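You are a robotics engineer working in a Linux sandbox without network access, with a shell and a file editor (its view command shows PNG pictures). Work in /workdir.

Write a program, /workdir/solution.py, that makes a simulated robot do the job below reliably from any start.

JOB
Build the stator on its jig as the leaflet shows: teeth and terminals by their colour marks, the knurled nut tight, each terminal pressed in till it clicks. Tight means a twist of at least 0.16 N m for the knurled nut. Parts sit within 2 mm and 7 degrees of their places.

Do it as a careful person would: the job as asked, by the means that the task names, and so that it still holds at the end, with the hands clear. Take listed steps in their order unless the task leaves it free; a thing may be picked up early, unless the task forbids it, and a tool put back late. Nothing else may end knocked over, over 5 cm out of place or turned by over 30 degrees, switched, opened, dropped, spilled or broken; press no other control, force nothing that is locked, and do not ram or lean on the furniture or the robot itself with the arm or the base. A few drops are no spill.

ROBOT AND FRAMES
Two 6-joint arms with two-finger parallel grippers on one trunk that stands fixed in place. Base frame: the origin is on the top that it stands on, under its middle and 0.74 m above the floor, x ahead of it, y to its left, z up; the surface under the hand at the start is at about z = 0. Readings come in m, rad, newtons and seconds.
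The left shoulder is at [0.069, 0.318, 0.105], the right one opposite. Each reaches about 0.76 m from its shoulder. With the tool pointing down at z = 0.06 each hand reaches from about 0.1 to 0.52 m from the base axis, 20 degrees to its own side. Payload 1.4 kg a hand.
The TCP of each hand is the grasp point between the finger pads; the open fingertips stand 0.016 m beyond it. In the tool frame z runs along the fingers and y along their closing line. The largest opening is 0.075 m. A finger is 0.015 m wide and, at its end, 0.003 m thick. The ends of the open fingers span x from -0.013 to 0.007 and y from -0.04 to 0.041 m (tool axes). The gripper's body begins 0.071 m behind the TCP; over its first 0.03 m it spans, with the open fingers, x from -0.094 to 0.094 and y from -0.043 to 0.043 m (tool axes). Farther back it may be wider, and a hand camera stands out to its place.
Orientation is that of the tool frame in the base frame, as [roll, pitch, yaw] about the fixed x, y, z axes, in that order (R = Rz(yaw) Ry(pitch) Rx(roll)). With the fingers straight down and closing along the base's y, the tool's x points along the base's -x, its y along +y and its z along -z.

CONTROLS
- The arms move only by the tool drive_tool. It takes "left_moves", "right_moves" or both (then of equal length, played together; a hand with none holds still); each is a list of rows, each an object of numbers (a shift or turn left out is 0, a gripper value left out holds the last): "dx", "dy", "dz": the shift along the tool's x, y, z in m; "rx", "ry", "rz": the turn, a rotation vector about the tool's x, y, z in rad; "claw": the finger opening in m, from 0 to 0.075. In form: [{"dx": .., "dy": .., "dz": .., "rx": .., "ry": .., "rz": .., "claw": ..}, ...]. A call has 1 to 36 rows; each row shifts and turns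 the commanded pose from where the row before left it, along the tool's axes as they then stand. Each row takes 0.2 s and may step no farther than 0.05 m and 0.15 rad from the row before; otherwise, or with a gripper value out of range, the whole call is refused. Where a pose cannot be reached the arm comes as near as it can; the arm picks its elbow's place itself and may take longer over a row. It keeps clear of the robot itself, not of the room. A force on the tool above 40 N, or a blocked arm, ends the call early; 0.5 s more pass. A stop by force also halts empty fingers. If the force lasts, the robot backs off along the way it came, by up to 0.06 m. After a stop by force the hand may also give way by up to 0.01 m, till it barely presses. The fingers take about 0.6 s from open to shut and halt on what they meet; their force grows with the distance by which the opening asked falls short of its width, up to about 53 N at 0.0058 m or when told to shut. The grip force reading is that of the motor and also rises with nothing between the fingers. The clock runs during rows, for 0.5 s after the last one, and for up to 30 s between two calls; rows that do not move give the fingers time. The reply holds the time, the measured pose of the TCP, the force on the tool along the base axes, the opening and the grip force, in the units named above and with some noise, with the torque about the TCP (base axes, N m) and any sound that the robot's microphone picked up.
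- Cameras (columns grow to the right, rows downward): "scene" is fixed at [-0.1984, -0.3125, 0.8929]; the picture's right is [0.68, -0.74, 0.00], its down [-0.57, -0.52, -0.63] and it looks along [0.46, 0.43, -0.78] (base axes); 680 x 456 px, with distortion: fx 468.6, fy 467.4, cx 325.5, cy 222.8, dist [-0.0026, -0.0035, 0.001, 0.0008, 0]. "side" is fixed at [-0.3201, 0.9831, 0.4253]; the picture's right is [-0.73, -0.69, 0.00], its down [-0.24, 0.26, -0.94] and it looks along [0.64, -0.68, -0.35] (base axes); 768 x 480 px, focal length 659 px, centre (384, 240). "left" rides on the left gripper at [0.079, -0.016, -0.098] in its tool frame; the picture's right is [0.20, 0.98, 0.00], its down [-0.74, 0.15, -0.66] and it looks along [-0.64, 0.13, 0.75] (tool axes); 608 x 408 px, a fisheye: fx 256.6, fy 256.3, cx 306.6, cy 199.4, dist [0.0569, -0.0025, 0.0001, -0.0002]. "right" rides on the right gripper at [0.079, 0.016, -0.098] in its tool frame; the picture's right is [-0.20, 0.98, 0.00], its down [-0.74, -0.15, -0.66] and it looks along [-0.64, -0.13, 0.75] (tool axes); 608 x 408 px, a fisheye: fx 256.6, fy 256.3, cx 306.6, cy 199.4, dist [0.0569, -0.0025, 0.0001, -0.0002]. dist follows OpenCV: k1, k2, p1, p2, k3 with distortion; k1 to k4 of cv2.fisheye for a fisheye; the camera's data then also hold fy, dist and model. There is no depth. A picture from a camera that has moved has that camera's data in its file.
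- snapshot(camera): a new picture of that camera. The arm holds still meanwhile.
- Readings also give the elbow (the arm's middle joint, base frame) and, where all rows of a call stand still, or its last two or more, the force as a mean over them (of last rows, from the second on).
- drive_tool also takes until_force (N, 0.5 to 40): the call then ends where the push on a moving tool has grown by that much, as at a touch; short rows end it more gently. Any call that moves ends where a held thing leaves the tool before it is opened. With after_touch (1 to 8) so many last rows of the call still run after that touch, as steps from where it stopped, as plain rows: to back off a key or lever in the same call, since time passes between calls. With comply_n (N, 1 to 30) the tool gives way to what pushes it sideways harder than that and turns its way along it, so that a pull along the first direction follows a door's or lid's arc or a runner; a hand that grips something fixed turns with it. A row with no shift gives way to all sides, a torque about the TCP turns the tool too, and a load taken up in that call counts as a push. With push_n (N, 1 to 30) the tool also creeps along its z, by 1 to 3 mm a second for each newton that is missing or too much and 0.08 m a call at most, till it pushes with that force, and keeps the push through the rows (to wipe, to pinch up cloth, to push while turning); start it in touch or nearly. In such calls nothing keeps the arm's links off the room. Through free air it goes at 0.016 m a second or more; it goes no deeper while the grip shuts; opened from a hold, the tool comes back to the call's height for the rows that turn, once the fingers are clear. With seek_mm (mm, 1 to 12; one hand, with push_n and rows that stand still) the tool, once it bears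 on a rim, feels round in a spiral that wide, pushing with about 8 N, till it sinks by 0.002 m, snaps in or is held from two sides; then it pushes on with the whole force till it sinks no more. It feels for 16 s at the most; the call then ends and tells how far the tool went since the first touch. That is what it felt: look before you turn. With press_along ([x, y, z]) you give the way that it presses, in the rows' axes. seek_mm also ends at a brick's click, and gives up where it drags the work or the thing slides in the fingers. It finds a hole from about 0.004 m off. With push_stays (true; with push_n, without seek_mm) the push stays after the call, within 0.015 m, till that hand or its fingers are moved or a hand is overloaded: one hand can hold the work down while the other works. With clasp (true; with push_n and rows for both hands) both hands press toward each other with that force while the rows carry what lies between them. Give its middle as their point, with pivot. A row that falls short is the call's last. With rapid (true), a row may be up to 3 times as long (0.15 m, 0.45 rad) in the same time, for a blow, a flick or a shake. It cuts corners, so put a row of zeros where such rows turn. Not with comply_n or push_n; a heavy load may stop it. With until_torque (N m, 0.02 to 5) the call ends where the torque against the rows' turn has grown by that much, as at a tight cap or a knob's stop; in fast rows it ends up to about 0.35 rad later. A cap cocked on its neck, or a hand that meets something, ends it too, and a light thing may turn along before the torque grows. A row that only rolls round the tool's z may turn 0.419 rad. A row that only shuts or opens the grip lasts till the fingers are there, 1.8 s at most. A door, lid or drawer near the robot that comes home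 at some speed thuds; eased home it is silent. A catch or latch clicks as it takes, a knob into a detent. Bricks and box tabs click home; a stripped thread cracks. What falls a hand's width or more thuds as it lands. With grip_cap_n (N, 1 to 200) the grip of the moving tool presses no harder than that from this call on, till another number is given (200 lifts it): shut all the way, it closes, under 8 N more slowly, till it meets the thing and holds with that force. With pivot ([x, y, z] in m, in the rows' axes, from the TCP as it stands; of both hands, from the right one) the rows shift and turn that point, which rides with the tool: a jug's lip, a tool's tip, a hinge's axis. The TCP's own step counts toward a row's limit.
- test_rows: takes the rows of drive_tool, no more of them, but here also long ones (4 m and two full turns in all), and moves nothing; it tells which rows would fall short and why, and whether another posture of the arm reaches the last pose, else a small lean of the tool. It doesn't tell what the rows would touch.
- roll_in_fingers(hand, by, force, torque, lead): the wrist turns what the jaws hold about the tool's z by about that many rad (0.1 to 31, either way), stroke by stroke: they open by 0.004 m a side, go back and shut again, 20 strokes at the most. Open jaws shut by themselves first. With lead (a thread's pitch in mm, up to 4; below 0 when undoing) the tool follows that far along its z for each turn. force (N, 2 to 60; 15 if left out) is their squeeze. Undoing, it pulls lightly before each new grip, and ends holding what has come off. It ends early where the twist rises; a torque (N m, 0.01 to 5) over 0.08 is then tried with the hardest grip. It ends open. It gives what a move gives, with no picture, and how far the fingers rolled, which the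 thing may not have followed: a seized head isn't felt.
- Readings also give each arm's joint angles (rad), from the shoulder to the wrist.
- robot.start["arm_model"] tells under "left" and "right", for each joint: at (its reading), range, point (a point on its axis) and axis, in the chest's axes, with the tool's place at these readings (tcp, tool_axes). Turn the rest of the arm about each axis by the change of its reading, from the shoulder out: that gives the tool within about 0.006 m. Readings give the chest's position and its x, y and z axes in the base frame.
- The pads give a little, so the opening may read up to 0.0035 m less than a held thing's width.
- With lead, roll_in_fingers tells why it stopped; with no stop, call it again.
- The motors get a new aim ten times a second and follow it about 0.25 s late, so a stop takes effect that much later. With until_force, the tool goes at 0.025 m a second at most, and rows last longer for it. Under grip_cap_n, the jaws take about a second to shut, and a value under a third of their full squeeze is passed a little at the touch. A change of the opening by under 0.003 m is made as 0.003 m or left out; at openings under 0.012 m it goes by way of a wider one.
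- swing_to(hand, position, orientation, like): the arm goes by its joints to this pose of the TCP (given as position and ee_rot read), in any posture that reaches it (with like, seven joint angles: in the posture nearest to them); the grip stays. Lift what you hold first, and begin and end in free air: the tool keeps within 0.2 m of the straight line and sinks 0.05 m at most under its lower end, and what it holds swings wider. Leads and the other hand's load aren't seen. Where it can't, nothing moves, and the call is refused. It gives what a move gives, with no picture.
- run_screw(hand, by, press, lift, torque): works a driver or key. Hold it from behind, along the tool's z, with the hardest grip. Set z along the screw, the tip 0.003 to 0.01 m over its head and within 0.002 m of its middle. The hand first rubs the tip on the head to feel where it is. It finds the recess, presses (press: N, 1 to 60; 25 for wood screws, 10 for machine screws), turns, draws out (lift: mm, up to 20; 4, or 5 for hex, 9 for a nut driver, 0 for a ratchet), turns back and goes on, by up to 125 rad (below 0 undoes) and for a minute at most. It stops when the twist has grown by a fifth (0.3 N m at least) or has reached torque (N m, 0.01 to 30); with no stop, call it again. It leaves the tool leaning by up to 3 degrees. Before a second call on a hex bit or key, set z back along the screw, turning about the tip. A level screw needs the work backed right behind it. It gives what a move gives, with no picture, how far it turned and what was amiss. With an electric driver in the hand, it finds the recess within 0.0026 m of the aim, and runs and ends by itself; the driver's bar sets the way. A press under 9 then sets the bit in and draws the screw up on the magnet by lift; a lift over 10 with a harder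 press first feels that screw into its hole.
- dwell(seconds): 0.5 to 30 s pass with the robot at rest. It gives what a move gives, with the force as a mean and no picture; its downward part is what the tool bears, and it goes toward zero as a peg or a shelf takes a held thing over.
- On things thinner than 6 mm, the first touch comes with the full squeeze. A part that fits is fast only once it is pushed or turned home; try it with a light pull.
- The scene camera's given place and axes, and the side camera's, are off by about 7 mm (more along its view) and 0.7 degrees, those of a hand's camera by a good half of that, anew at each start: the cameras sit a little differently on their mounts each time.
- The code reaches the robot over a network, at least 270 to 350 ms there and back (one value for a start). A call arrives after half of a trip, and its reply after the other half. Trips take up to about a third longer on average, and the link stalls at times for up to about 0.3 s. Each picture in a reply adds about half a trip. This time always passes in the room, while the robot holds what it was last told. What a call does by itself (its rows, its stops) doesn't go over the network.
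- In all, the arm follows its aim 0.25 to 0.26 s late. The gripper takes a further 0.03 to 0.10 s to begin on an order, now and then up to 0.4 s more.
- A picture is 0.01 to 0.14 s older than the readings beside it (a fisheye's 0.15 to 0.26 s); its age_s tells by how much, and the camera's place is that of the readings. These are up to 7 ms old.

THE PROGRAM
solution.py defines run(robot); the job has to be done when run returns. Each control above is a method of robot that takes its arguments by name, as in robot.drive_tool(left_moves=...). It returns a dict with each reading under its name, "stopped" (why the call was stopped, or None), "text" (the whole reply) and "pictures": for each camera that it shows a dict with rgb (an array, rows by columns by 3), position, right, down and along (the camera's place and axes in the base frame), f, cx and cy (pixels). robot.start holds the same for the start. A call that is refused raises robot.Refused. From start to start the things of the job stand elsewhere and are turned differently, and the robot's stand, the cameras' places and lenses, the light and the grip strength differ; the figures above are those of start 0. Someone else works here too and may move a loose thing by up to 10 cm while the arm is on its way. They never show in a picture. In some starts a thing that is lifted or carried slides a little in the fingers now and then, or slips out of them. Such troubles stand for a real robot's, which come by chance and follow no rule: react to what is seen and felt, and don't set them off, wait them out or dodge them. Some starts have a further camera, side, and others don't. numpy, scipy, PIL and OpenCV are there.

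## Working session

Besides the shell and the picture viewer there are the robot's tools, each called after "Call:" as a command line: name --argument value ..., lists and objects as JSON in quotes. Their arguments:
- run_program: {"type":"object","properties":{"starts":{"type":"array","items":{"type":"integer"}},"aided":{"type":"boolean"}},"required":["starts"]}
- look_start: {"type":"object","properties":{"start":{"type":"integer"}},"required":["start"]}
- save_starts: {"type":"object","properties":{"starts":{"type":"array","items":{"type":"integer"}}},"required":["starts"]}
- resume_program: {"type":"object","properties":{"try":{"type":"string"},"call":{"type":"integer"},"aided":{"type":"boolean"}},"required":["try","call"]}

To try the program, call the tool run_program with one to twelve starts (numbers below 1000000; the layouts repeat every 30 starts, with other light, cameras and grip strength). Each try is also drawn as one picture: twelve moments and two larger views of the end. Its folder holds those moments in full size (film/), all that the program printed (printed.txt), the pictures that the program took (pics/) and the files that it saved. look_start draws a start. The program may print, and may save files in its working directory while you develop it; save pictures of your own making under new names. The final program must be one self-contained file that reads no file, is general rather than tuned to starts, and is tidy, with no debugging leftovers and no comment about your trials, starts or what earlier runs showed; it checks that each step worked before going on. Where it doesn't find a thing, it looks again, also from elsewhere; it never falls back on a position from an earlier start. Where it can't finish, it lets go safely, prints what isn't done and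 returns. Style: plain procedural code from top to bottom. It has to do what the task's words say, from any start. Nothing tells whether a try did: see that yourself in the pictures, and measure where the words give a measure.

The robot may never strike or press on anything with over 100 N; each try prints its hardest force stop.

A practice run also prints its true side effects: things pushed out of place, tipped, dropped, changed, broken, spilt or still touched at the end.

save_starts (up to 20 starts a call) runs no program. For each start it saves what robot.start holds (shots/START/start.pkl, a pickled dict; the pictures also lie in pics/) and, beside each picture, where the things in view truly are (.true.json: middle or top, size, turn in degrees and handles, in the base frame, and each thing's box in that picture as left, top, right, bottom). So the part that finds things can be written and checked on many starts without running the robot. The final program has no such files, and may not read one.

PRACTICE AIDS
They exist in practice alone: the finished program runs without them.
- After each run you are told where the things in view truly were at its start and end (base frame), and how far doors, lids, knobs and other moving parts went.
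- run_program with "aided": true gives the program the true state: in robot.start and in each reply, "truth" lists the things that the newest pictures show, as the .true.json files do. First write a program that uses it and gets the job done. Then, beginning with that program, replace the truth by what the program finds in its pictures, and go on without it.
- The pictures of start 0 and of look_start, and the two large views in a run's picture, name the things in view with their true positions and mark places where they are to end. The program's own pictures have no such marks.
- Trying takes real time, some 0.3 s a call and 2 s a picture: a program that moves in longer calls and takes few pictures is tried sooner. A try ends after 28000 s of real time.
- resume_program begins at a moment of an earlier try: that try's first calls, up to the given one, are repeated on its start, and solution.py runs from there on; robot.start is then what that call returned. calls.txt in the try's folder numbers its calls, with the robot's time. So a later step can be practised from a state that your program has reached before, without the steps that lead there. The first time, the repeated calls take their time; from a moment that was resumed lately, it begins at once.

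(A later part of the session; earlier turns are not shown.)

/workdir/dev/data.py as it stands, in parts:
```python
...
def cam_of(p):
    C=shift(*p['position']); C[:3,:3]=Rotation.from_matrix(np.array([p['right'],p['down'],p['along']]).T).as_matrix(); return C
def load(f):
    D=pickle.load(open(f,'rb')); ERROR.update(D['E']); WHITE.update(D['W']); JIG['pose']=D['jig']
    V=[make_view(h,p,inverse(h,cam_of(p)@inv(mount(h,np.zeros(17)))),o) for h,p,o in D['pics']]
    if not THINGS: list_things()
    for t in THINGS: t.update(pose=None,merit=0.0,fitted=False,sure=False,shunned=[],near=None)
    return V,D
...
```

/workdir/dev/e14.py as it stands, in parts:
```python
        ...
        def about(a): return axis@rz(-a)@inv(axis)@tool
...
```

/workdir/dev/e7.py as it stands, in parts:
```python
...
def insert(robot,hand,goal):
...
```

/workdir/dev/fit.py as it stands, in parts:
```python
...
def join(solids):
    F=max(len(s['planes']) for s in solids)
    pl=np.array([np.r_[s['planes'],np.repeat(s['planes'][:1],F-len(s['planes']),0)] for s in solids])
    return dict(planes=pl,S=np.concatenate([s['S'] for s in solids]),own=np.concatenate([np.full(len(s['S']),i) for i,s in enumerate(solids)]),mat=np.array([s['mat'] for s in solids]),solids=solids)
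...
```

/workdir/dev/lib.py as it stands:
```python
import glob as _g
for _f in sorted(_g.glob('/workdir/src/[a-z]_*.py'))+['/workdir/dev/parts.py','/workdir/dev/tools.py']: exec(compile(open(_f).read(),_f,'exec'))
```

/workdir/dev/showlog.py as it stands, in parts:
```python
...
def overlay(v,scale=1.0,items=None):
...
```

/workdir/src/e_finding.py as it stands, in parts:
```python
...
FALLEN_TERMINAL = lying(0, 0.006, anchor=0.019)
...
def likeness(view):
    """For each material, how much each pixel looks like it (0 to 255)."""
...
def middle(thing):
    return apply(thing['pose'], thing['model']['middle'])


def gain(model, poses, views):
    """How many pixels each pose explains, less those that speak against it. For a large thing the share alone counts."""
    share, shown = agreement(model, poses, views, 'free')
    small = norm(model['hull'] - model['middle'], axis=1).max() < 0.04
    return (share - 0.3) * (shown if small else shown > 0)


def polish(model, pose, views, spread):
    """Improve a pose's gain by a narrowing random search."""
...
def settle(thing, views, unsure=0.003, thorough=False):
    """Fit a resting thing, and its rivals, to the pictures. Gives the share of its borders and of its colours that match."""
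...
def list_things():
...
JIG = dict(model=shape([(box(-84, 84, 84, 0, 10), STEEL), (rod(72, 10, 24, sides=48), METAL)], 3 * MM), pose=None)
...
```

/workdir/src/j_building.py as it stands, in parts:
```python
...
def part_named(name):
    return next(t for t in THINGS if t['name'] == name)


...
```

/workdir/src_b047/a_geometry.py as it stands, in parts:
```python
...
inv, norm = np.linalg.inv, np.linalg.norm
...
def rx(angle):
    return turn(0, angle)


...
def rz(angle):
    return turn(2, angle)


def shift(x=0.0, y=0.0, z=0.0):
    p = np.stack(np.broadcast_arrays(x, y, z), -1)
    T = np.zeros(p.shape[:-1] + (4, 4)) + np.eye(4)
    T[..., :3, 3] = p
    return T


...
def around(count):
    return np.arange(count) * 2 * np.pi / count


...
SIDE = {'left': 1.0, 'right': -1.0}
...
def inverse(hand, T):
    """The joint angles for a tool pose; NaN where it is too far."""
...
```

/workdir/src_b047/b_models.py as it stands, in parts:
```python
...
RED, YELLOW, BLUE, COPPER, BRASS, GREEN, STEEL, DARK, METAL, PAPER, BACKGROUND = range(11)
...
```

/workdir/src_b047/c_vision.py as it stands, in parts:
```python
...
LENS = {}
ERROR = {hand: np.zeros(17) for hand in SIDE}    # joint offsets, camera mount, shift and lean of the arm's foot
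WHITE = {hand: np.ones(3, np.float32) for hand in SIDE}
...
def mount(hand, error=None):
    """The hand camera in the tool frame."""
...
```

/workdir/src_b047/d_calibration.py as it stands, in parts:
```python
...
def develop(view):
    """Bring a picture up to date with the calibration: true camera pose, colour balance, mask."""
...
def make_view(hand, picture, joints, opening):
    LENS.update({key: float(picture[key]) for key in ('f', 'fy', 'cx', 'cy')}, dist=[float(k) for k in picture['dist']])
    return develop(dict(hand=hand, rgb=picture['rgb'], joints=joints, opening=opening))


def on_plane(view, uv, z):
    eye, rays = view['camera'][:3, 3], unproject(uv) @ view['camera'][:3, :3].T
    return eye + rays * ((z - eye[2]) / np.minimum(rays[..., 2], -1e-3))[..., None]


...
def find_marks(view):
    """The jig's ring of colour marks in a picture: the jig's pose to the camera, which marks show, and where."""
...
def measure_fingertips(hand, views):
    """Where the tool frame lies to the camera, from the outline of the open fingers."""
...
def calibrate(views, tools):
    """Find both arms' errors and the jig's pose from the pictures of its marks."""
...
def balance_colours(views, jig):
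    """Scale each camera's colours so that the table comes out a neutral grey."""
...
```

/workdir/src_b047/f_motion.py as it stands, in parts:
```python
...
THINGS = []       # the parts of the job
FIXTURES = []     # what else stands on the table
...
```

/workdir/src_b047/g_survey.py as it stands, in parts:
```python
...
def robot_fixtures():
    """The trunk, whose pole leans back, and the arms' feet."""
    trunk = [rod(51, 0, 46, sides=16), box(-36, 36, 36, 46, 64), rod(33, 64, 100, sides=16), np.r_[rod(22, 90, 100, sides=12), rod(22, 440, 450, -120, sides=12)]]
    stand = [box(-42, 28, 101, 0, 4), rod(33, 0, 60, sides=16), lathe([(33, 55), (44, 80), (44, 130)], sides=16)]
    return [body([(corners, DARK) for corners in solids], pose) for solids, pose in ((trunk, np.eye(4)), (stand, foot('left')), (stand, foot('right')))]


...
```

View /workdir/runs/048_start118/film.png

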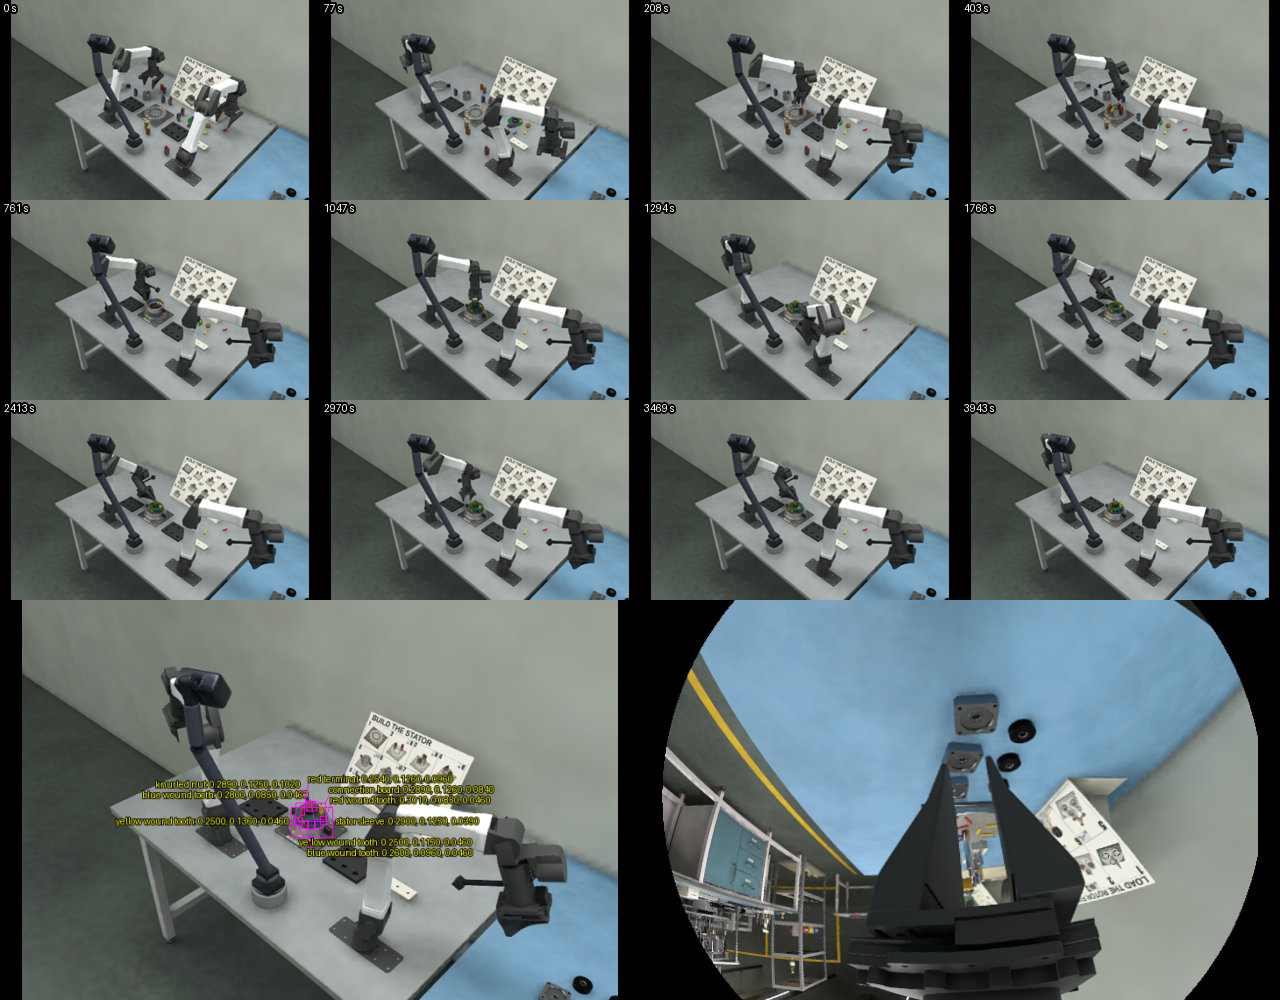

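```bash
cd /workdir && ls runs/048_start118 | head; ls runs/048_start118/pics | wc -l; ls runs/048_start118/pics | tail -4; sed -n '1,5p;1000,1030p' runs/048_start118/calls.txt | cut -c1-260; cat runs/048_start118/pics/$(ls runs/048_start118/pics | grep json | tail -1) | head -c 1200
```

```text
calls.txt
film
film.png
pics
printed.txt
solution.py
784
996_left.json
996_left.png
998_left.json
998_left.png
1 0.9 s swing_to
2 3.1 s drive_tool
3 4.1 s swing_to
4 6.3 s drive_tool
5 9.5 s drive_tool
1000 1772.4 s snapshot
1001 1774.1 s drive_tool
1002 1775.5 s drive_tool
1003 1776.9 s drive_tool
1004 1778.5 s drive_tool
1005 1779.9 s drive_tool
1006 1781.3 s drive_tool
1007 1782.7 s drive_tool
1008 1784.1 s drive_tool
1009 1785.5 s drive_tool
1010 1786.9 s drive_tool
1011 1788.9 s drive_tool
1012 1790.7 s drive_tool
1013 1792.5 s drive_tool
1014 1794.3 s drive_tool
1015 1796.3 s drive_tool
1016 1799.1 s drive_tool
1017 1802.3 s drive_tool
1018 1802.6 s snapshot
1019 1805.1 s drive_tool
1020 1805.4 s snapshot
1021 1807.2 s drive_tool
1022 1808.5 s drive_tool
1023 1809.9 s drive_tool
1024 1811.5 s drive_tool
1025 1812.9 s drive_tool
1026 1814.3 s drive_tool
1027 1815.7 s drive_tool
1028 1817.1 s drive_tool
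1029 1818.5 s drive_tool
1030 1819.9 s drive_tool
{"position": [0.327, 0.1858, 0.2514], "right": [-0.9239, -0.3382, 0.179], "down": [-0.3574, 0.9297, -0.0885], "along": [-0.1365, -0.1457, -0.9799], "f": 256.6, "cx": 306.6, "cy": 199.4, "fy": 256.3, "dist": [0.0569, -0.0025, 0.0001, -0.0002], "model": "fisheye", "age_s": 0.194}
```

```bash
cd /workdir && cat mont.py | head -30; python3 - <<'E'
import re
L=[l.split() for l in open('runs/048_start118/calls.txt')]
s=[int(l[0]) for l in L if l[-1]=='snapshot']
import os
ph={int(f.split('_')[0]):f.split('_')[1][0] for f in os.listdir('runs/048_start118/pics') if f.endswith('png')}
print(' '.join(f'{n}{ph.get(n,"?")}' for n in s if n>660))
L=[l.split() for l in open('runs/048_start102/calls.txt')]
s=[int(l[0]) for l in L if l[-1]=='snapshot']
ph={int(f.split('_')[0]):f.split('_')[1][0] for f in os.listdir('runs/048_start102/pics') if f.endswith('png')}
print(' '.join(f'{n}{ph.get(n,"?")}' for n in s if n>660))
E
```

```text
import pickle, numpy as np, cv2, sys
def load(s): return pickle.load(open(f'shots/{s}/start.pkl','rb'))
for g in range(5):
    ims=[]
    for s in range(g*6,g*6+6):
        d=load(s); im=d['pictures']['scene']['rgb'][:,:,::-1].copy()
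        im=cv2.resize(im,(680,456))
        cv2.putText(im,str(s),(5,25),0,1,(0,0,255),2); ims.append(im)
    cv2.imwrite(f'v/sc{g}.png',np.vstack([np.hstack(ims[:3]),np.hstack(ims[3:])]))
for s in range(30):
    d=load(s); p=d['pictures']
    print(s,list(p), p['scene']['rgb'].shape, p['scene']['position'], p['scene']['f'], d['left_position'], d['right_position'], p['left']['f'], p['left']['rgb'].shape, p['side']['position'] if 'side' in p else None, d['chest position'])
664? 672? 677l 679? 682? 684? 686l 692? 695l 697? 701? 707? 710? 712l 720l 725? 732? 735? 737? 739l 755? 757? 773? 775? 793l 795l 812? 814l 834l 843? 847? 854l 857? 859? 861? 879? 881? 897? 899? 915l 917? 934? 936? 955? 963? 967? 975? 978? 980? 982? 998l 1000? 1018l 1020? 1038l 1040? 1058? 1060? 1078? 1086? 1090? 1098? 1101? 1103? 1105? 1123l 1125l 1141? 1143l 1160? 1162? 1178? 1180? 1199? 1207l 1211? 1219? 1222? 1224? 1226l 1241? 1243? 1260? 1262? 1277? 1279? 1294? 1296? 1314? 1323? 1327? 1336? 1339? 1341? 1343? 1360? 1362l 1379? 1381? 1398? 1400? 1417? 1419? 1436? 1445? 1449? 1458? 1461? 1463? 1465? 1482? 1484? 1501? 1503? 1520? 1522? 1539? 1541? 1560? 1568? 1572l 1582? 1585? 1587? 1589? 1607? 1609? 1627? 1629? 1647? 1649? 1667? 1669? 1689? 1698? 1702? 1712? 1715? 1717? 1719? 1721? 1723? 1725? 1729? 1738? 1741? 1743? 1751? 1755? 1762l 1765? 1767? 1769? 1784? 1786? 1801? 1803l 1818? 1820? 1835? 1837? 1857? 1866? 1870? 1880? 1883? 1885? 1887? 1906? 1908? 1924? 1926? 1942? 1944? 1960l 1962l 1980? 1989? 1993? 2002l 2005? 2007? 2009? 2025? 2027? 2043? 2045? 2061? 2063? 2082? 2087? 2089? 2093? 2100? 2103l 2105? 2107? 2123? 2125? 2127? 2131? 2139? 2142? 2144? 2152? 2158? 2161? 2163? 2168? 2170r 2172? 2174? 2180r 2185? 2189? 2198? 2200r 2202r 2206? 2208r 2210? 2214? 2220? 2223? 2225? 2233? 2237? 2243? 2246r 2248r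 2250r 2267l 2270? 2272? 2277? 2279? 2281? 2283? 2285? 2291?
661? 669? 677? 685? 693? 701? 709? 717? 725? 733l 737? 739? 742? 744? 746? 748? 754? 757? 759? 764? 771? 774? 776? 778? 797l 800l 802l 806? 812? 815? 817? 825? 830l 838? 841? 843? 845? 864? 866r 884? 886? 904l 906l 924? 926? 945? 953? 956? 959? 961? 963? 965? 967? 972? 980? 983? 985? 988l 990? 992? 994? 999? 1002? 1005? 1007? 1009? 1011? 1013? 1017? 1024r 1027? 1029? 1037? 1042? 1049l 1052r 1054r 1056r 1074? 1077r 1079? 1083? 1089r 1092r 1094r 1096? 1112? 1115? 1117l 1124? 1126? 1128? 1130? 1132? 1134? 1141?
```

```bash
cd /workdir && python3 - <<'E'
import os
for r in ('118','102'):
    L=[l.split() for l in open(f'runs/048_start{r}/calls.txt')]
    s=[int(l[0]) for l in L if l[-1]=='snapshot']
    ph=sorted((int(f.split('_')[0]),f.split('_')[1][0]) for f in os.listdir(f'runs/048_start{r}/pics') if f.endswith('png'))
    print(len(s),len(ph),s[:8],ph[:8],s[-5:],ph[-5:])
E
```

```text
388 392 [7, 9, 11, 13, 15, 17, 19, 21] [(0, 'l'), (0, 'r'), (0, 's'), (0, 's'), (9, 'l'), (11, 'l'), (14, 'l'), (16, 'l')] [2279, 2281, 2283, 2285, 2291] [(2358, 'l'), (2360, 'l'), (2362, 'l'), (2364, 'l'), (2370, 'l')]
258 262 [7, 9, 11, 13, 15, 17, 19, 21] [(0, 'l'), (0, 'r'), (0, 's'), (0, 's'), (9, 'l'), (11, 'l'), (14, 'l'), (16, 'l')] [1128, 1130, 1132, 1134, 1141] [(1194, 'l'), (1196, 'l'), (1198, 'l'), (1200, 'l'), (1207, 'l')]
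```

```bash
cd /workdir && cat > dev/plain.py <<'E'
"""pictures of a run of the stripped program, by call number"""
import os, json, cv2, numpy as np
def shots(run):
    d=f'/workdir/runs/{run}'
    calls=[int(l.split()[0]) for l in open(d+'/calls.txt') if l.split()[-1]=='snapshot']
    ph=sorted((int(f.split('_')[0]),f) for f in os.listdir(d+'/pics') if f.endswith('png') and not f.startswith('000_'))
    return {n:d+'/pics/'+f for n,(_,f) in zip(calls,ph)}
def sheet(run,ns,crop=None,out='v/a.png',cols=4,zoom=1):
    S=shots(run); ims=[]
    for n in ns:
        im=cv2.imread(S[n])
        if crop: im=im[crop[1]:crop[3],crop[0]:crop[2]]
        im=cv2.resize(im,None,fx=zoom,fy=zoom,interpolation=cv2.INTER_CUBIC)
        cv2.putText(im,f"{n}{S[n].split('_')[-1][0]}",(5,20),0,0.7,(0,0,255),2); ims.append(im)
    while len(ims)%cols: ims.append(ims[0]*0)
    cv2.imwrite(out,np.vstack([np.hstack(ims[i:i+cols]) for i in range(0,len(ims),cols)]))
if __name__=='__main__':
    import sys
    a=[x for x in sys.argv[2:] if x[0]!='-']
    sheet(sys.argv[1],[int(x) for x in a],(210,90,410,270) if '-c' in sys.argv else None,cols=4 if '-c' in sys.argv else 3,zoom=2 if '-c' in sys.argv else 0.85)
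E
python3 dev/plain.py 048_start118 720 725 732 735 737 739 755 757 773 775 793 795 812 814 834 843 -c
```

```text
(no output)
```

View /workdir/v/a.png

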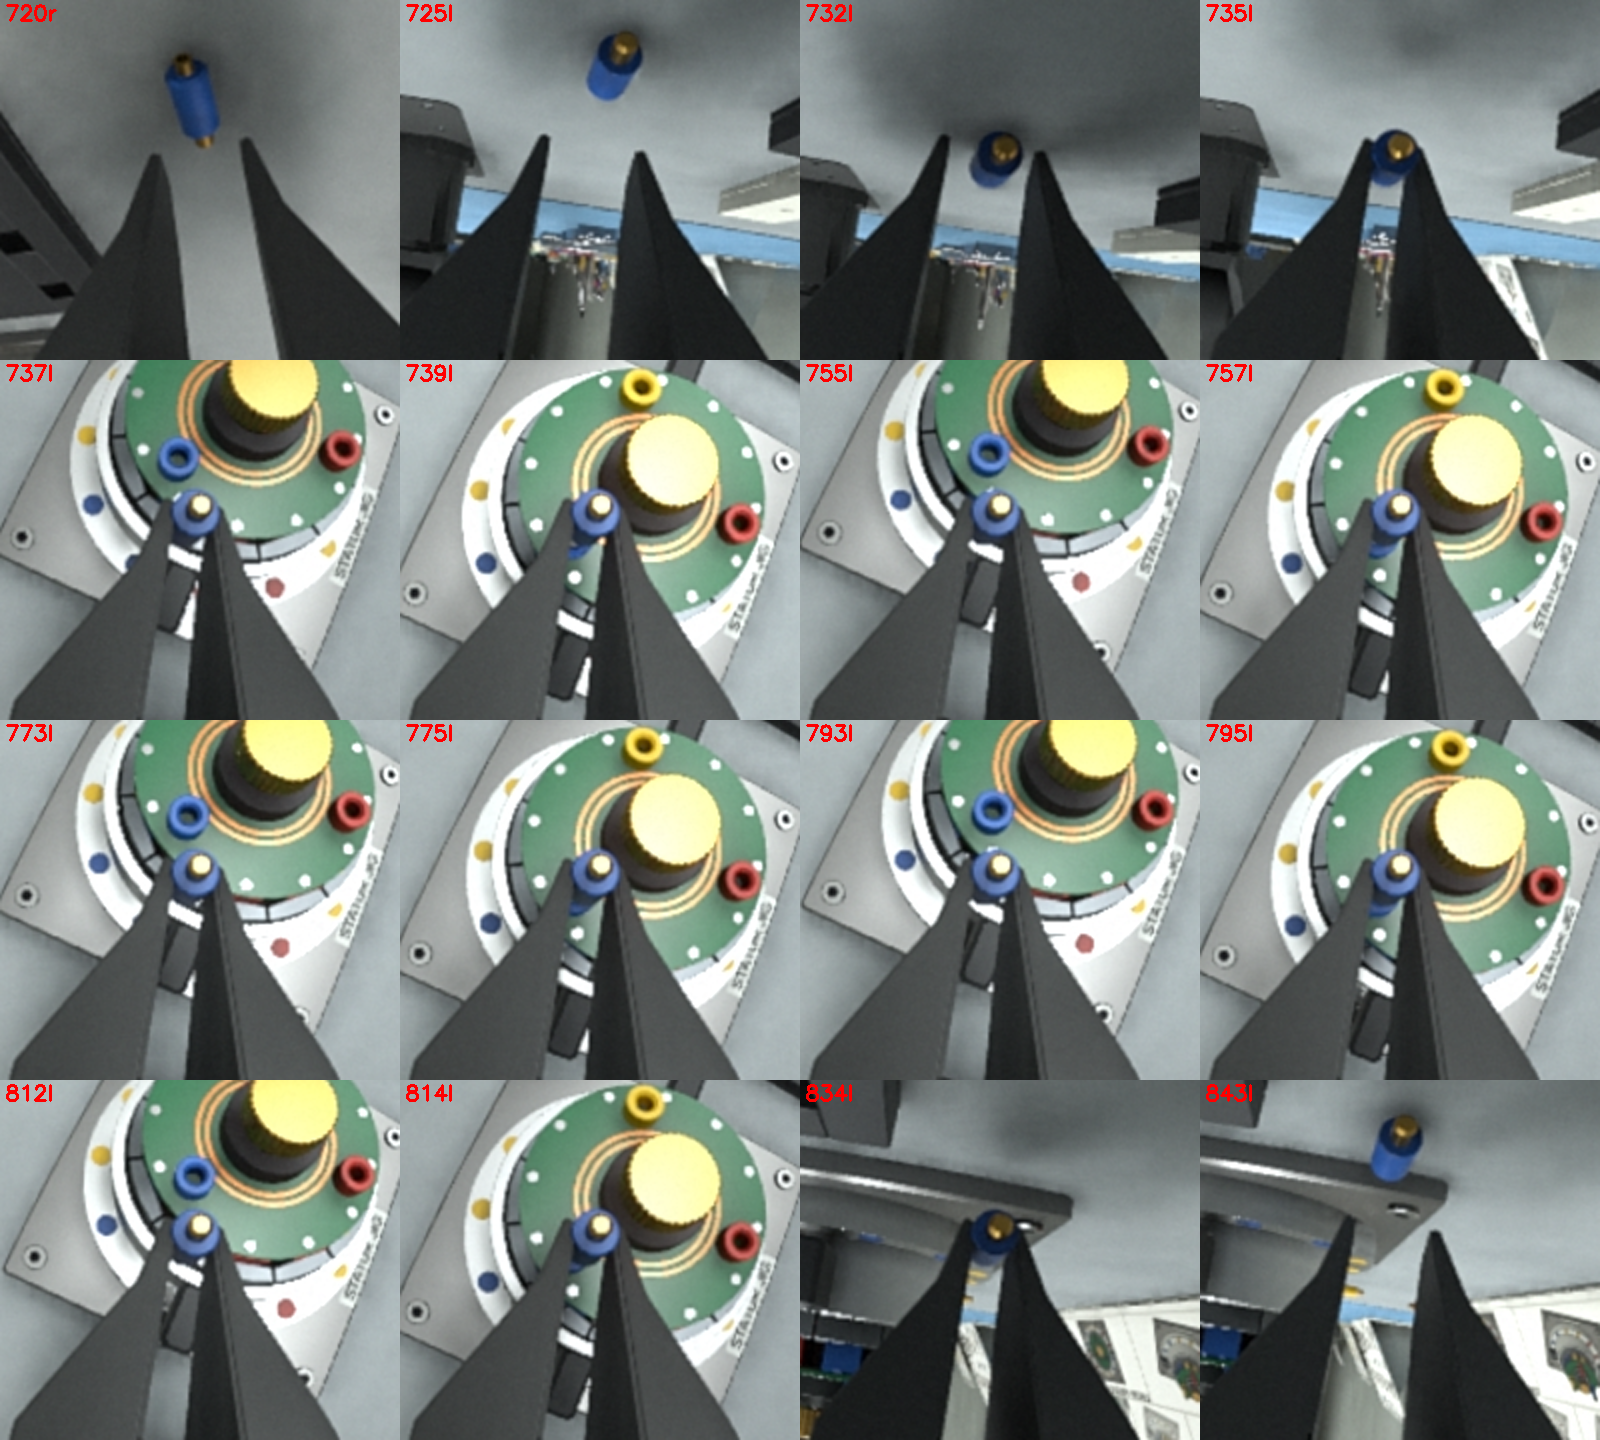

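```bash
cd /workdir && python3 dev/plain.py 048_start118 677 679 682 684 686 692 695 697 701 707 710 712 720 725 1719 1721 1723 1725 1729 1738 1741 1743 1751 1755 1762 1765 1767 1989 1993 2002 2005 2007 -c && python3 -c "
import cv2; a=cv2.imread('/workdir/v/a.png'); cv2.imwrite('/workdir/v/b.png',a[1440:]); cv2.imwrite('/workdir/v/a.png',a[:1440])"
```

```text
(no output)
```

View /workdir/v/a.png

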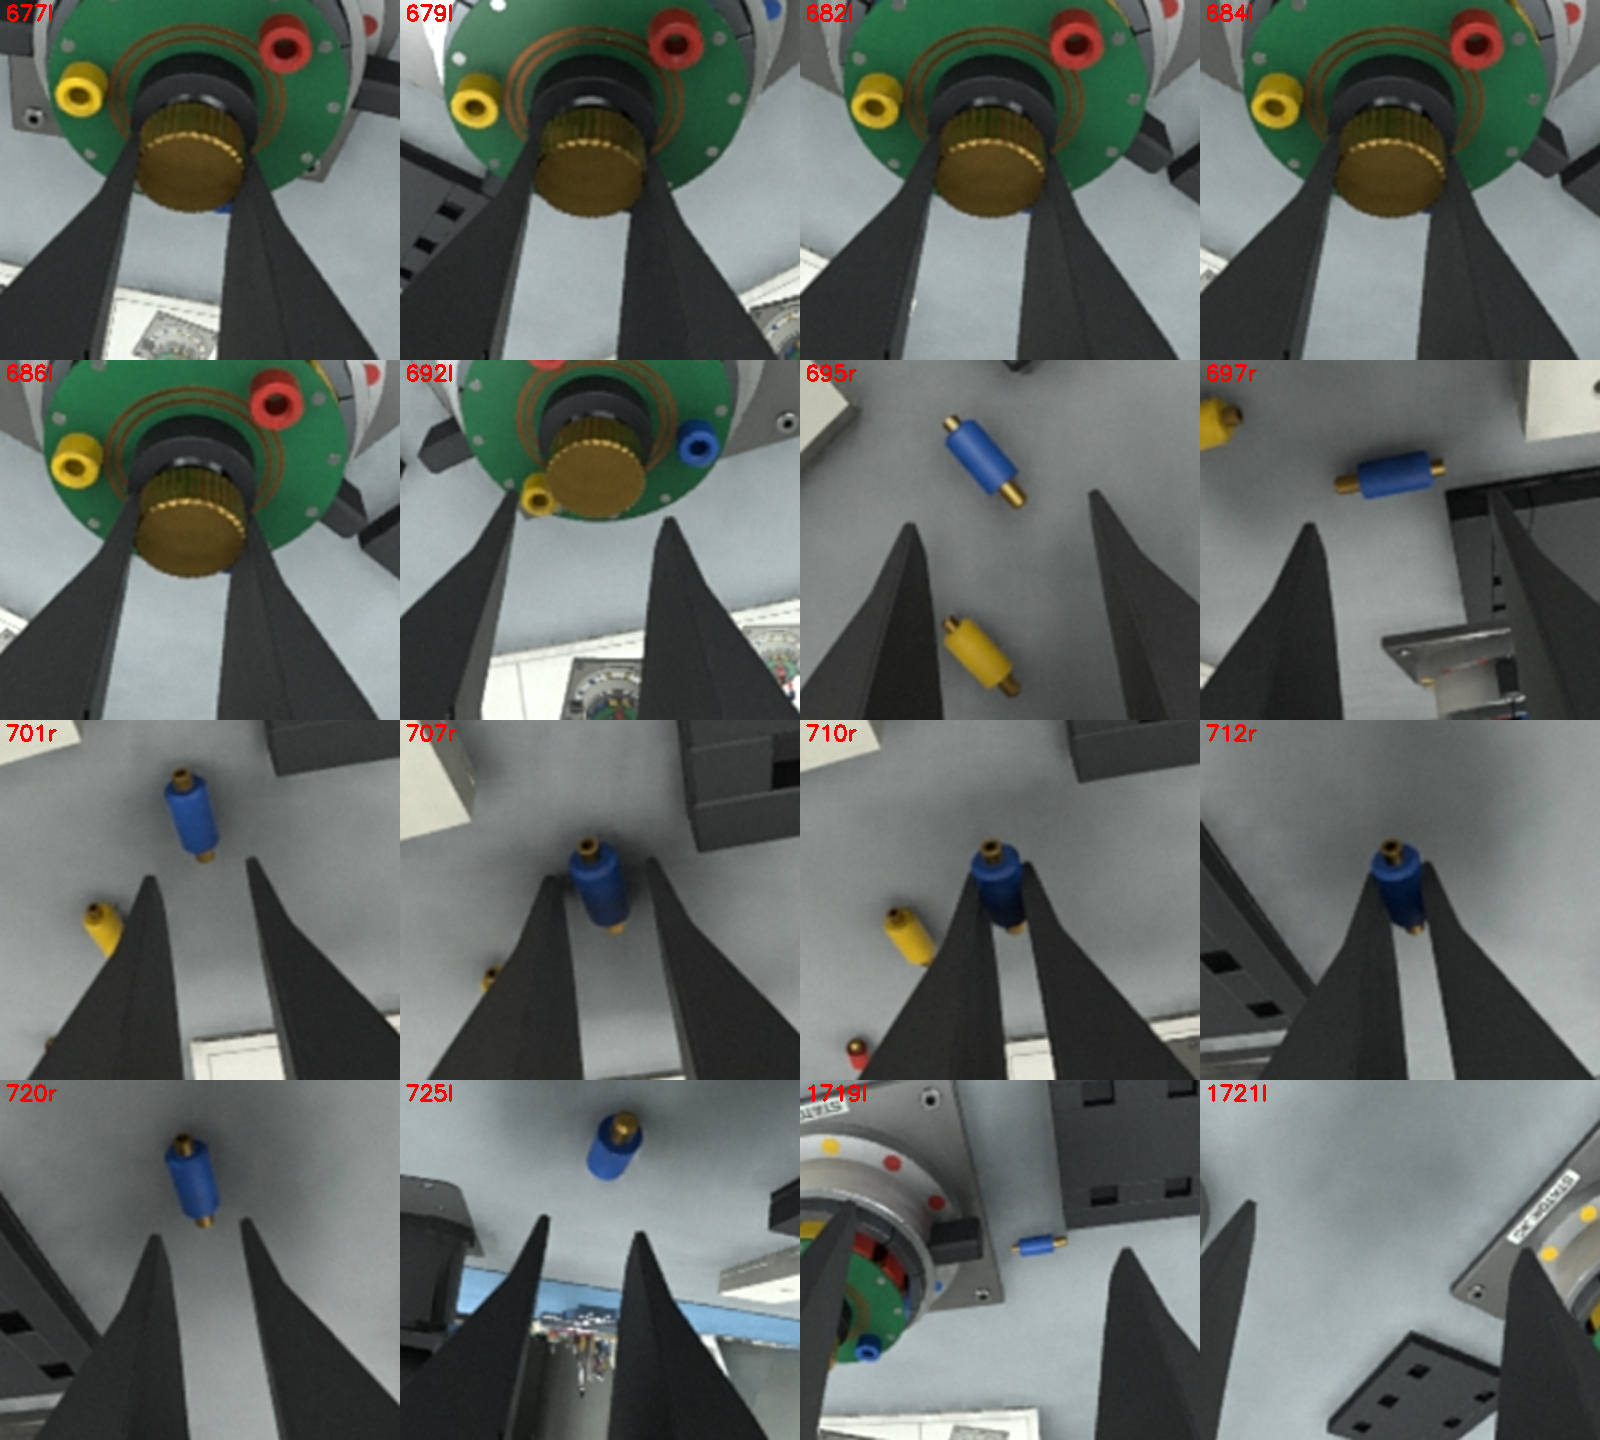

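View /workdir/v/b.png

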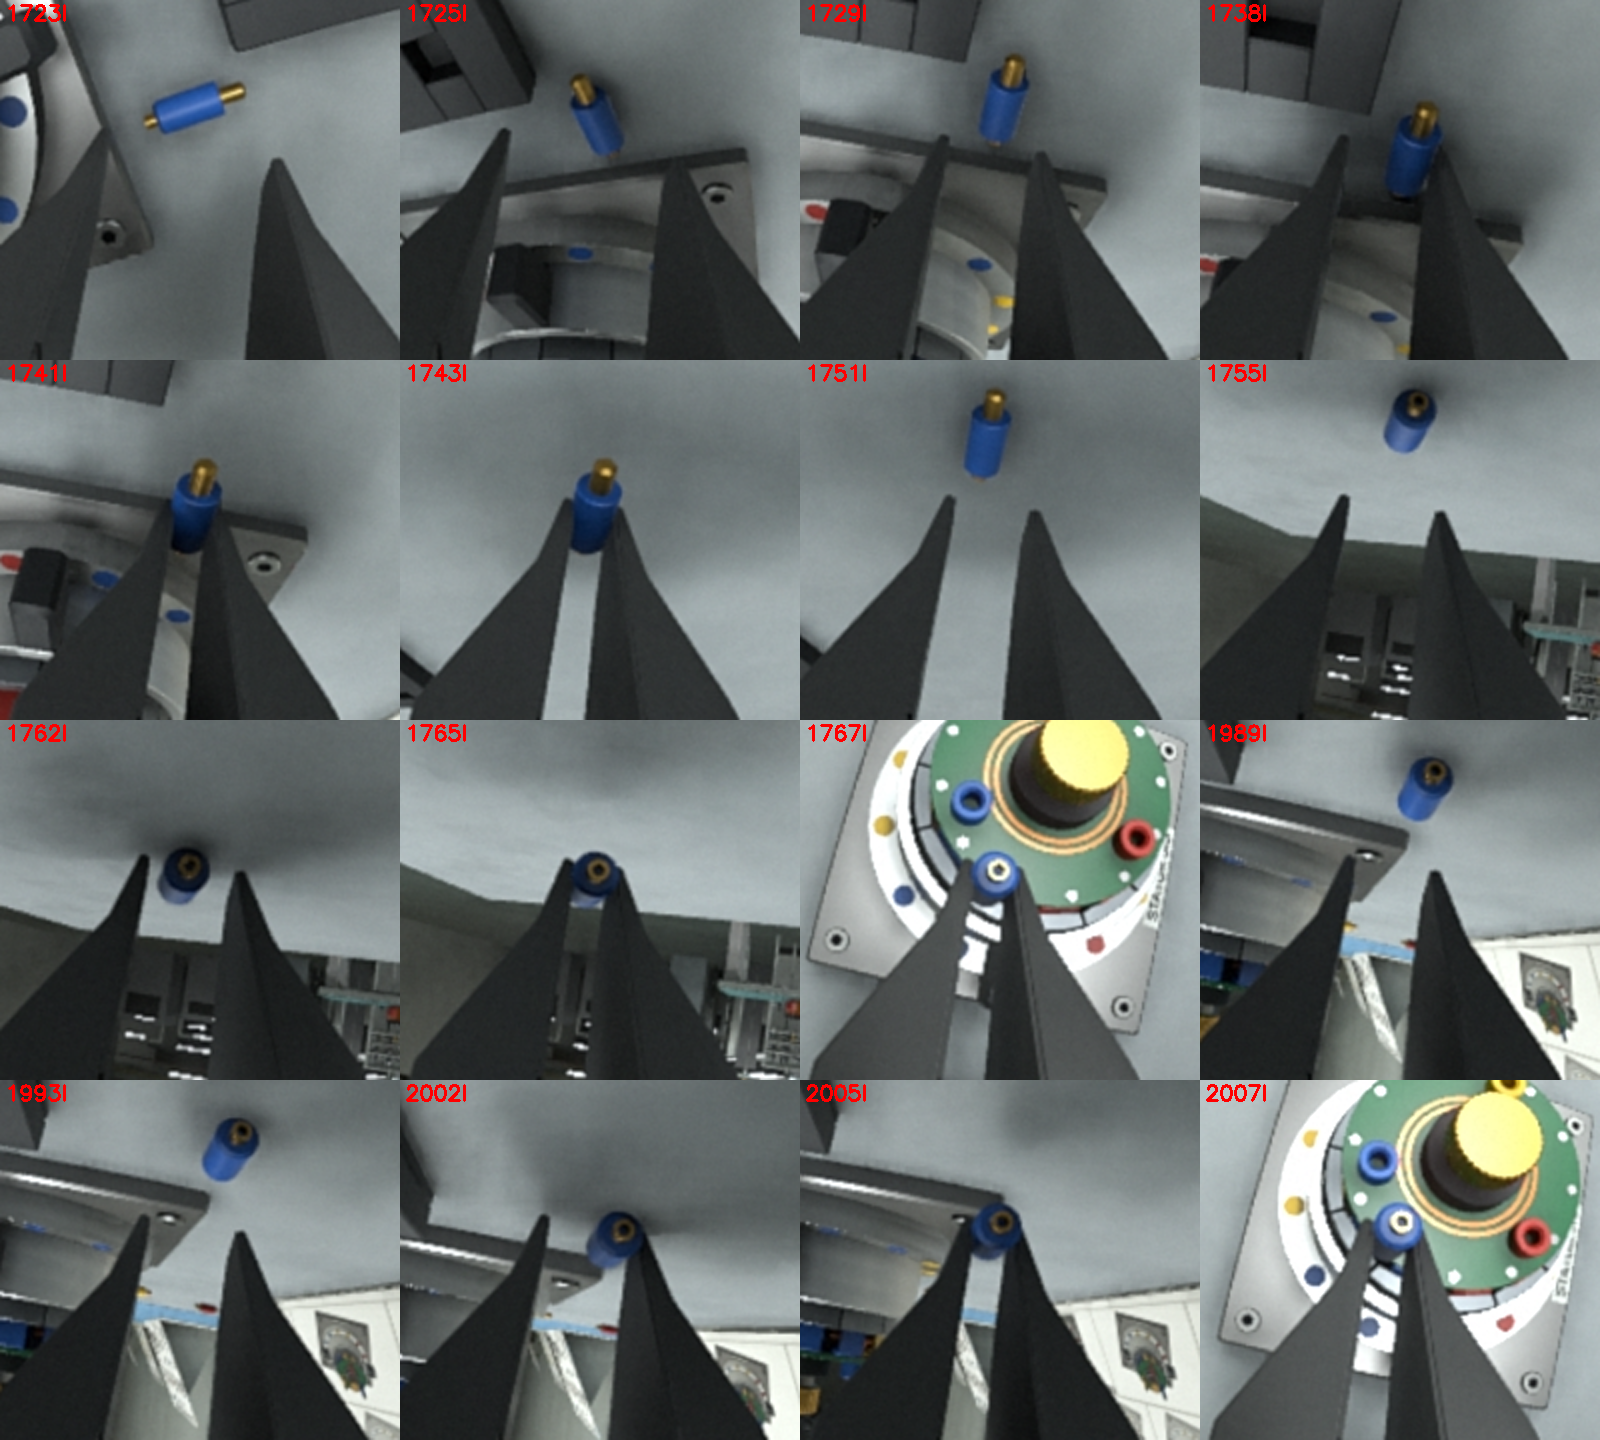

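```bash
cd /workdir && sed -n 1,60p dev/showlog.py; cat dev/data.py | head -40
```

```text
exec(open('/workdir/dev/lib.py').read())
exec(open('/workdir/dev/spy.py').read().replace("open('debug.txt','w',buffering=1)","sys.stdout"))
class SPY: n=0; last={}
def load_log(run):
    import glob
    run=glob.glob('/workdir/runs/'+run+'*')[0] if not run.startswith('/') else run
    return {e['n']:e for e in pickle.load(open(run+'/log.pkl','rb'))}
def view_of(e):
    restore(e['state']); h=e['h']; v=make_view(h,e['pic'],read_joints(e['r'],h),e['r'][h+'_grip_width']); ARM[h]['joints']=v['joints']; return v
def overlay(v,scale=1.0,items=None):
    im=cv2.resize(np.clip(v['image'][...,::-1],0,255).astype(np.uint8),None,fx=scale,fy=scale,interpolation=cv2.INTER_CUBIC)
    h=v['hand']
    if items is None:
        items=[(t['model'],v['tool']@ARM[h]['grip'] if t is ARM[h]['holds'] else t['pose']) for t in THINGS if t['pose'] is not None]
    for model,pose in items:
        P=outline(model,(inv(pose)@v['camera'])[:3,3])[0]
        for p in pixels(v,apply(pose,P)):
            x,y=np.round((p+0.5)*scale-0.5).astype(int)
            if 0<=x<im.shape[1] and 0<=y<im.shape[0]: im[y,x]=(0,255,0)
    return im
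def sheet(ims,cols,name='v/a.png'):
    while len(ims)%cols: ims.append(ims[0]*0)
    cv2.imwrite(name,np.vstack([np.hstack(ims[i:i+cols]) for i in range(0,len(ims),cols)]))
exec(open('/workdir/dev/showlog.py').read())
def dbg(*a): pass
DATA=sorted(glob.glob('/workdir/data/??_*[0-9].pkl'))
def cam_of(p):
    C=shift(*p['position']); C[:3,:3]=Rotation.from_matrix(np.array([p['right'],p['down'],p['along']]).T).as_matrix(); return C
def load(f):
    D=pickle.load(open(f,'rb')); ERROR.update(D['E']); WHITE.update(D['W']); JIG['pose']=D['jig']
    V=[make_view(h,p,inverse(h,cam_of(p)@inv(mount(h,np.zeros(17)))),o) for h,p,o in D['pics']]
    if not THINGS: list_things()
    for t in THINGS: t.update(pose=None,merit=0.0,fitted=False,sure=False,shunned=[],near=None)
    return V,D
def load_found(f):
    S=pickle.load(open(f[:-4]+'.found','rb')); restore(S)
def choose(args):
    if len(args)==1 and args[0] in 'ab': return DATA['ab'.index(args[0])::2]
    return [f for f in DATA if any(os.path.basename(f).startswith(a) for a in args)]
def survey_of(run):
    L=load_log(run); S=pickle.load(open(sorted(glob.glob('/workdir/runs/'+run+'/ck_*.pkl'),key=lambda f:int(f.split('_')[-1][:-4]))[0],'rb')); V=[]; T={}
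    restore(S)
    for n,e in L.items():
        if n<=S['n']:
            h=e['h']; V.append(make_view(h,e['pic'],read_joints(e['r'],h),e['r'][h+'_grip_width']))
            tr=e['truth'] or []; tr=tr['things'] if isinstance(tr,dict) else tr
            for t in tr: T[(t['name'],tuple(np.round(t['centre'],2)))]=t
    return V,list(T.values())
RUNS=[os.path.basename(r) for r in sorted(glob.glob('/workdir/runs/04[27]_*')+glob.glob('/workdir/runs/038_*'))]
```

```bash
cd /workdir && cat > dev/redo.py <<'E'
exec(open('/workdir/dev/data.py').read())
sys.path.insert(0,'/workdir/dev'); import plain, json
def dbg(*a): print(*[round(float(x),3) if isinstance(x,(float,np.floating)) else x for x in a])
def plain_view(run,n,opening=0.075):
    f=plain.shots(run)[n]; p=json.load(open(f[:-3]+'json')); p['rgb']=cv2.imread(f)[...,::-1].copy(); h=f.split('_')[-1][:-4]
    return make_view(h,p,inverse(h,cam_of(p)@inv(mount(h,np.zeros(17)))),opening)
def recalibrate(run):
    f=f'/workdir/runs/{run}/redo.pkl'
    if not os.path.exists(f):
        for h in SIDE: ERROR[h]=np.zeros(17)
        views=[plain_view(run,n) for n in sorted(plain.shots(run))[:34]]
        for v in views: v['marks']=find_marks(v)
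        tools={h:measure_fingertips(h,[v for v in views[:20] if v['hand']==h])[0] for h in SIDE}
        jig,misfit=calibrate(views,tools); balance_colours([develop(v) for v in views],jig)
        print('jig',jig[:2,3],misfit,[sum(bool(v['marks']) for v in views if v['hand']==h) for h in SIDE])
        pickle.dump((dict(ERROR),dict(WHITE),jig,dict(LENS)),open(f,'wb'))
    E,W,jig,L=pickle.load(open(f,'rb')); ERROR.update(E); WHITE.update(W); LENS.update(L); JIG['pose']=jig
    FIXTURES[:]=robot_fixtures()+[JIG]
    if not THINGS: list_things()
E
cat > t94.py <<'E'
exec(open('/workdir/dev/redo.py').read())
run='048_start118'; recalibrate(run)
print({h:(ERROR[h]*1e3).round(0) for h in SIDE})
t=part_named('blue terminal'); ims=[]
for ns in ((695,697),(1723,1725)):
    V=[plain_view(run,n,0.045) for n in ns]
    t['pose']=None
    v=V[0]; L=likeness(v)[BLUE].astype(float)*v['open']; L[:90]=0; L[:,:210]=0; L[:,410:]=0; y,x=np.unravel_index(cv2.GaussianBlur(L,(0,0),4).argmax(),L.shape)
    p=on_plane(v,np.array([x,y],float),0.006); print(p)
    P=shift(*p[:2])@rz(around(48))@FALLEN_TERMINAL
    P=np.array([polish(t['model'],q,V[:1],np.array([0.002,0.002,0,0,0,0.05])) for q in P]); g=gain(t['model'],P,V[:1])
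    best=P[g.argmax()]; about=best@shift(*t['model']['middle']*[1,1,1.1])
    for pose in (best,about@rx(np.pi)@inv(about)@best):
        t['pose']=pose; t['sure']=False
        for k in (1,2):
            print(k,settle(t,V[:k],0.005,True),middle(t).round(4),t['pose'][:3,2].round(2))
            ims.append(overlay(V[k-1],3,[(t['model'],t['pose'])])[270:630,750:1110])
sheet(ims,4)
E
export OMP_NUM_THREADS=1 OPENBLAS_NUM_THREADS=1; time python3 t94.py
```

```text
jig [0.294  0.1215] 0.7654440007760428 [12, 12]
{'left': array([ 20.,  13.,  -1., -50.,  13.,  30.,   1.,   4.,  -4.,  -1.,   3.,  -9.,  -2.,   1.,   0.,  -1., -18.]), 'right': array([-31.,  20.,  14.,  15., -30.,  10.,  -2.,  -1.,   2.,  -9.,  -6.,  17.,   2.,  -1.,   4.,  -8., -24.])}
[ 0.3204 -0.1722  0.006 ]
rivals [0.79 0.62] [0.97 0.94]
1 (np.float64(0.7878698494429864), np.float64(0.9672681555075197)) [ 0.3222 -0.172   0.008 ] [-1.    0.01 -0.  ]
rivals [0.57 0.46] [0.86 0.85]
2 (np.float64(0.5734483830511657), np.float64(0.8605678773578037)) [ 0.3224 -0.172   0.008 ] [-1.    0.01 -0.  ]
rivals [0.63 0.75] [0.95 0.97]
1 (np.float64(0.7519095321588927), np.float64(0.967342566126622)) [ 0.3222 -0.172   0.0083] [-1.    0.01 -0.  ]
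rivals [0.57 0.46] [0.86 0.85]
2 (np.float64(0.572974318312629), np.float64(0.8605702327483584)) [ 0.3225 -0.172   0.008 ] [-1.    0.01 -0.  ]
[0.3347 0.236  0.006 ]
rivals [0.65 0.75] [0.95 0.97]
1 (np.float64(0.752551925764516), np.float64(0.970271037301879)) [0.3357 0.2369 0.0029] [ 0.01 -1.   -0.  ]
rivals [0.59 0.49] [0.94 0.92]
2 (np.float64(0.5859857167161857), np.float64(0.9426333771902012)) [0.3349 0.2363 0.0071] [-0. -1. -0.]
rivals [0.75 0.64] [0.97 0.95]
1 (np.float64(0.7525715722679666), np.float64(0.969796382184843)) [0.3355 0.2369 0.0034] [ 0.01 -1.   -0.  ]
rivals [0.57 0.49] [0.94 0.92]
2 (np.float64(0.572787952261083), np.float64(0.943002907275585)) [0.3349 0.2363 0.0071] [-0. -1. -0.]
real	0m4.678s
user	0m4.507s
sys	0m0.144s
```

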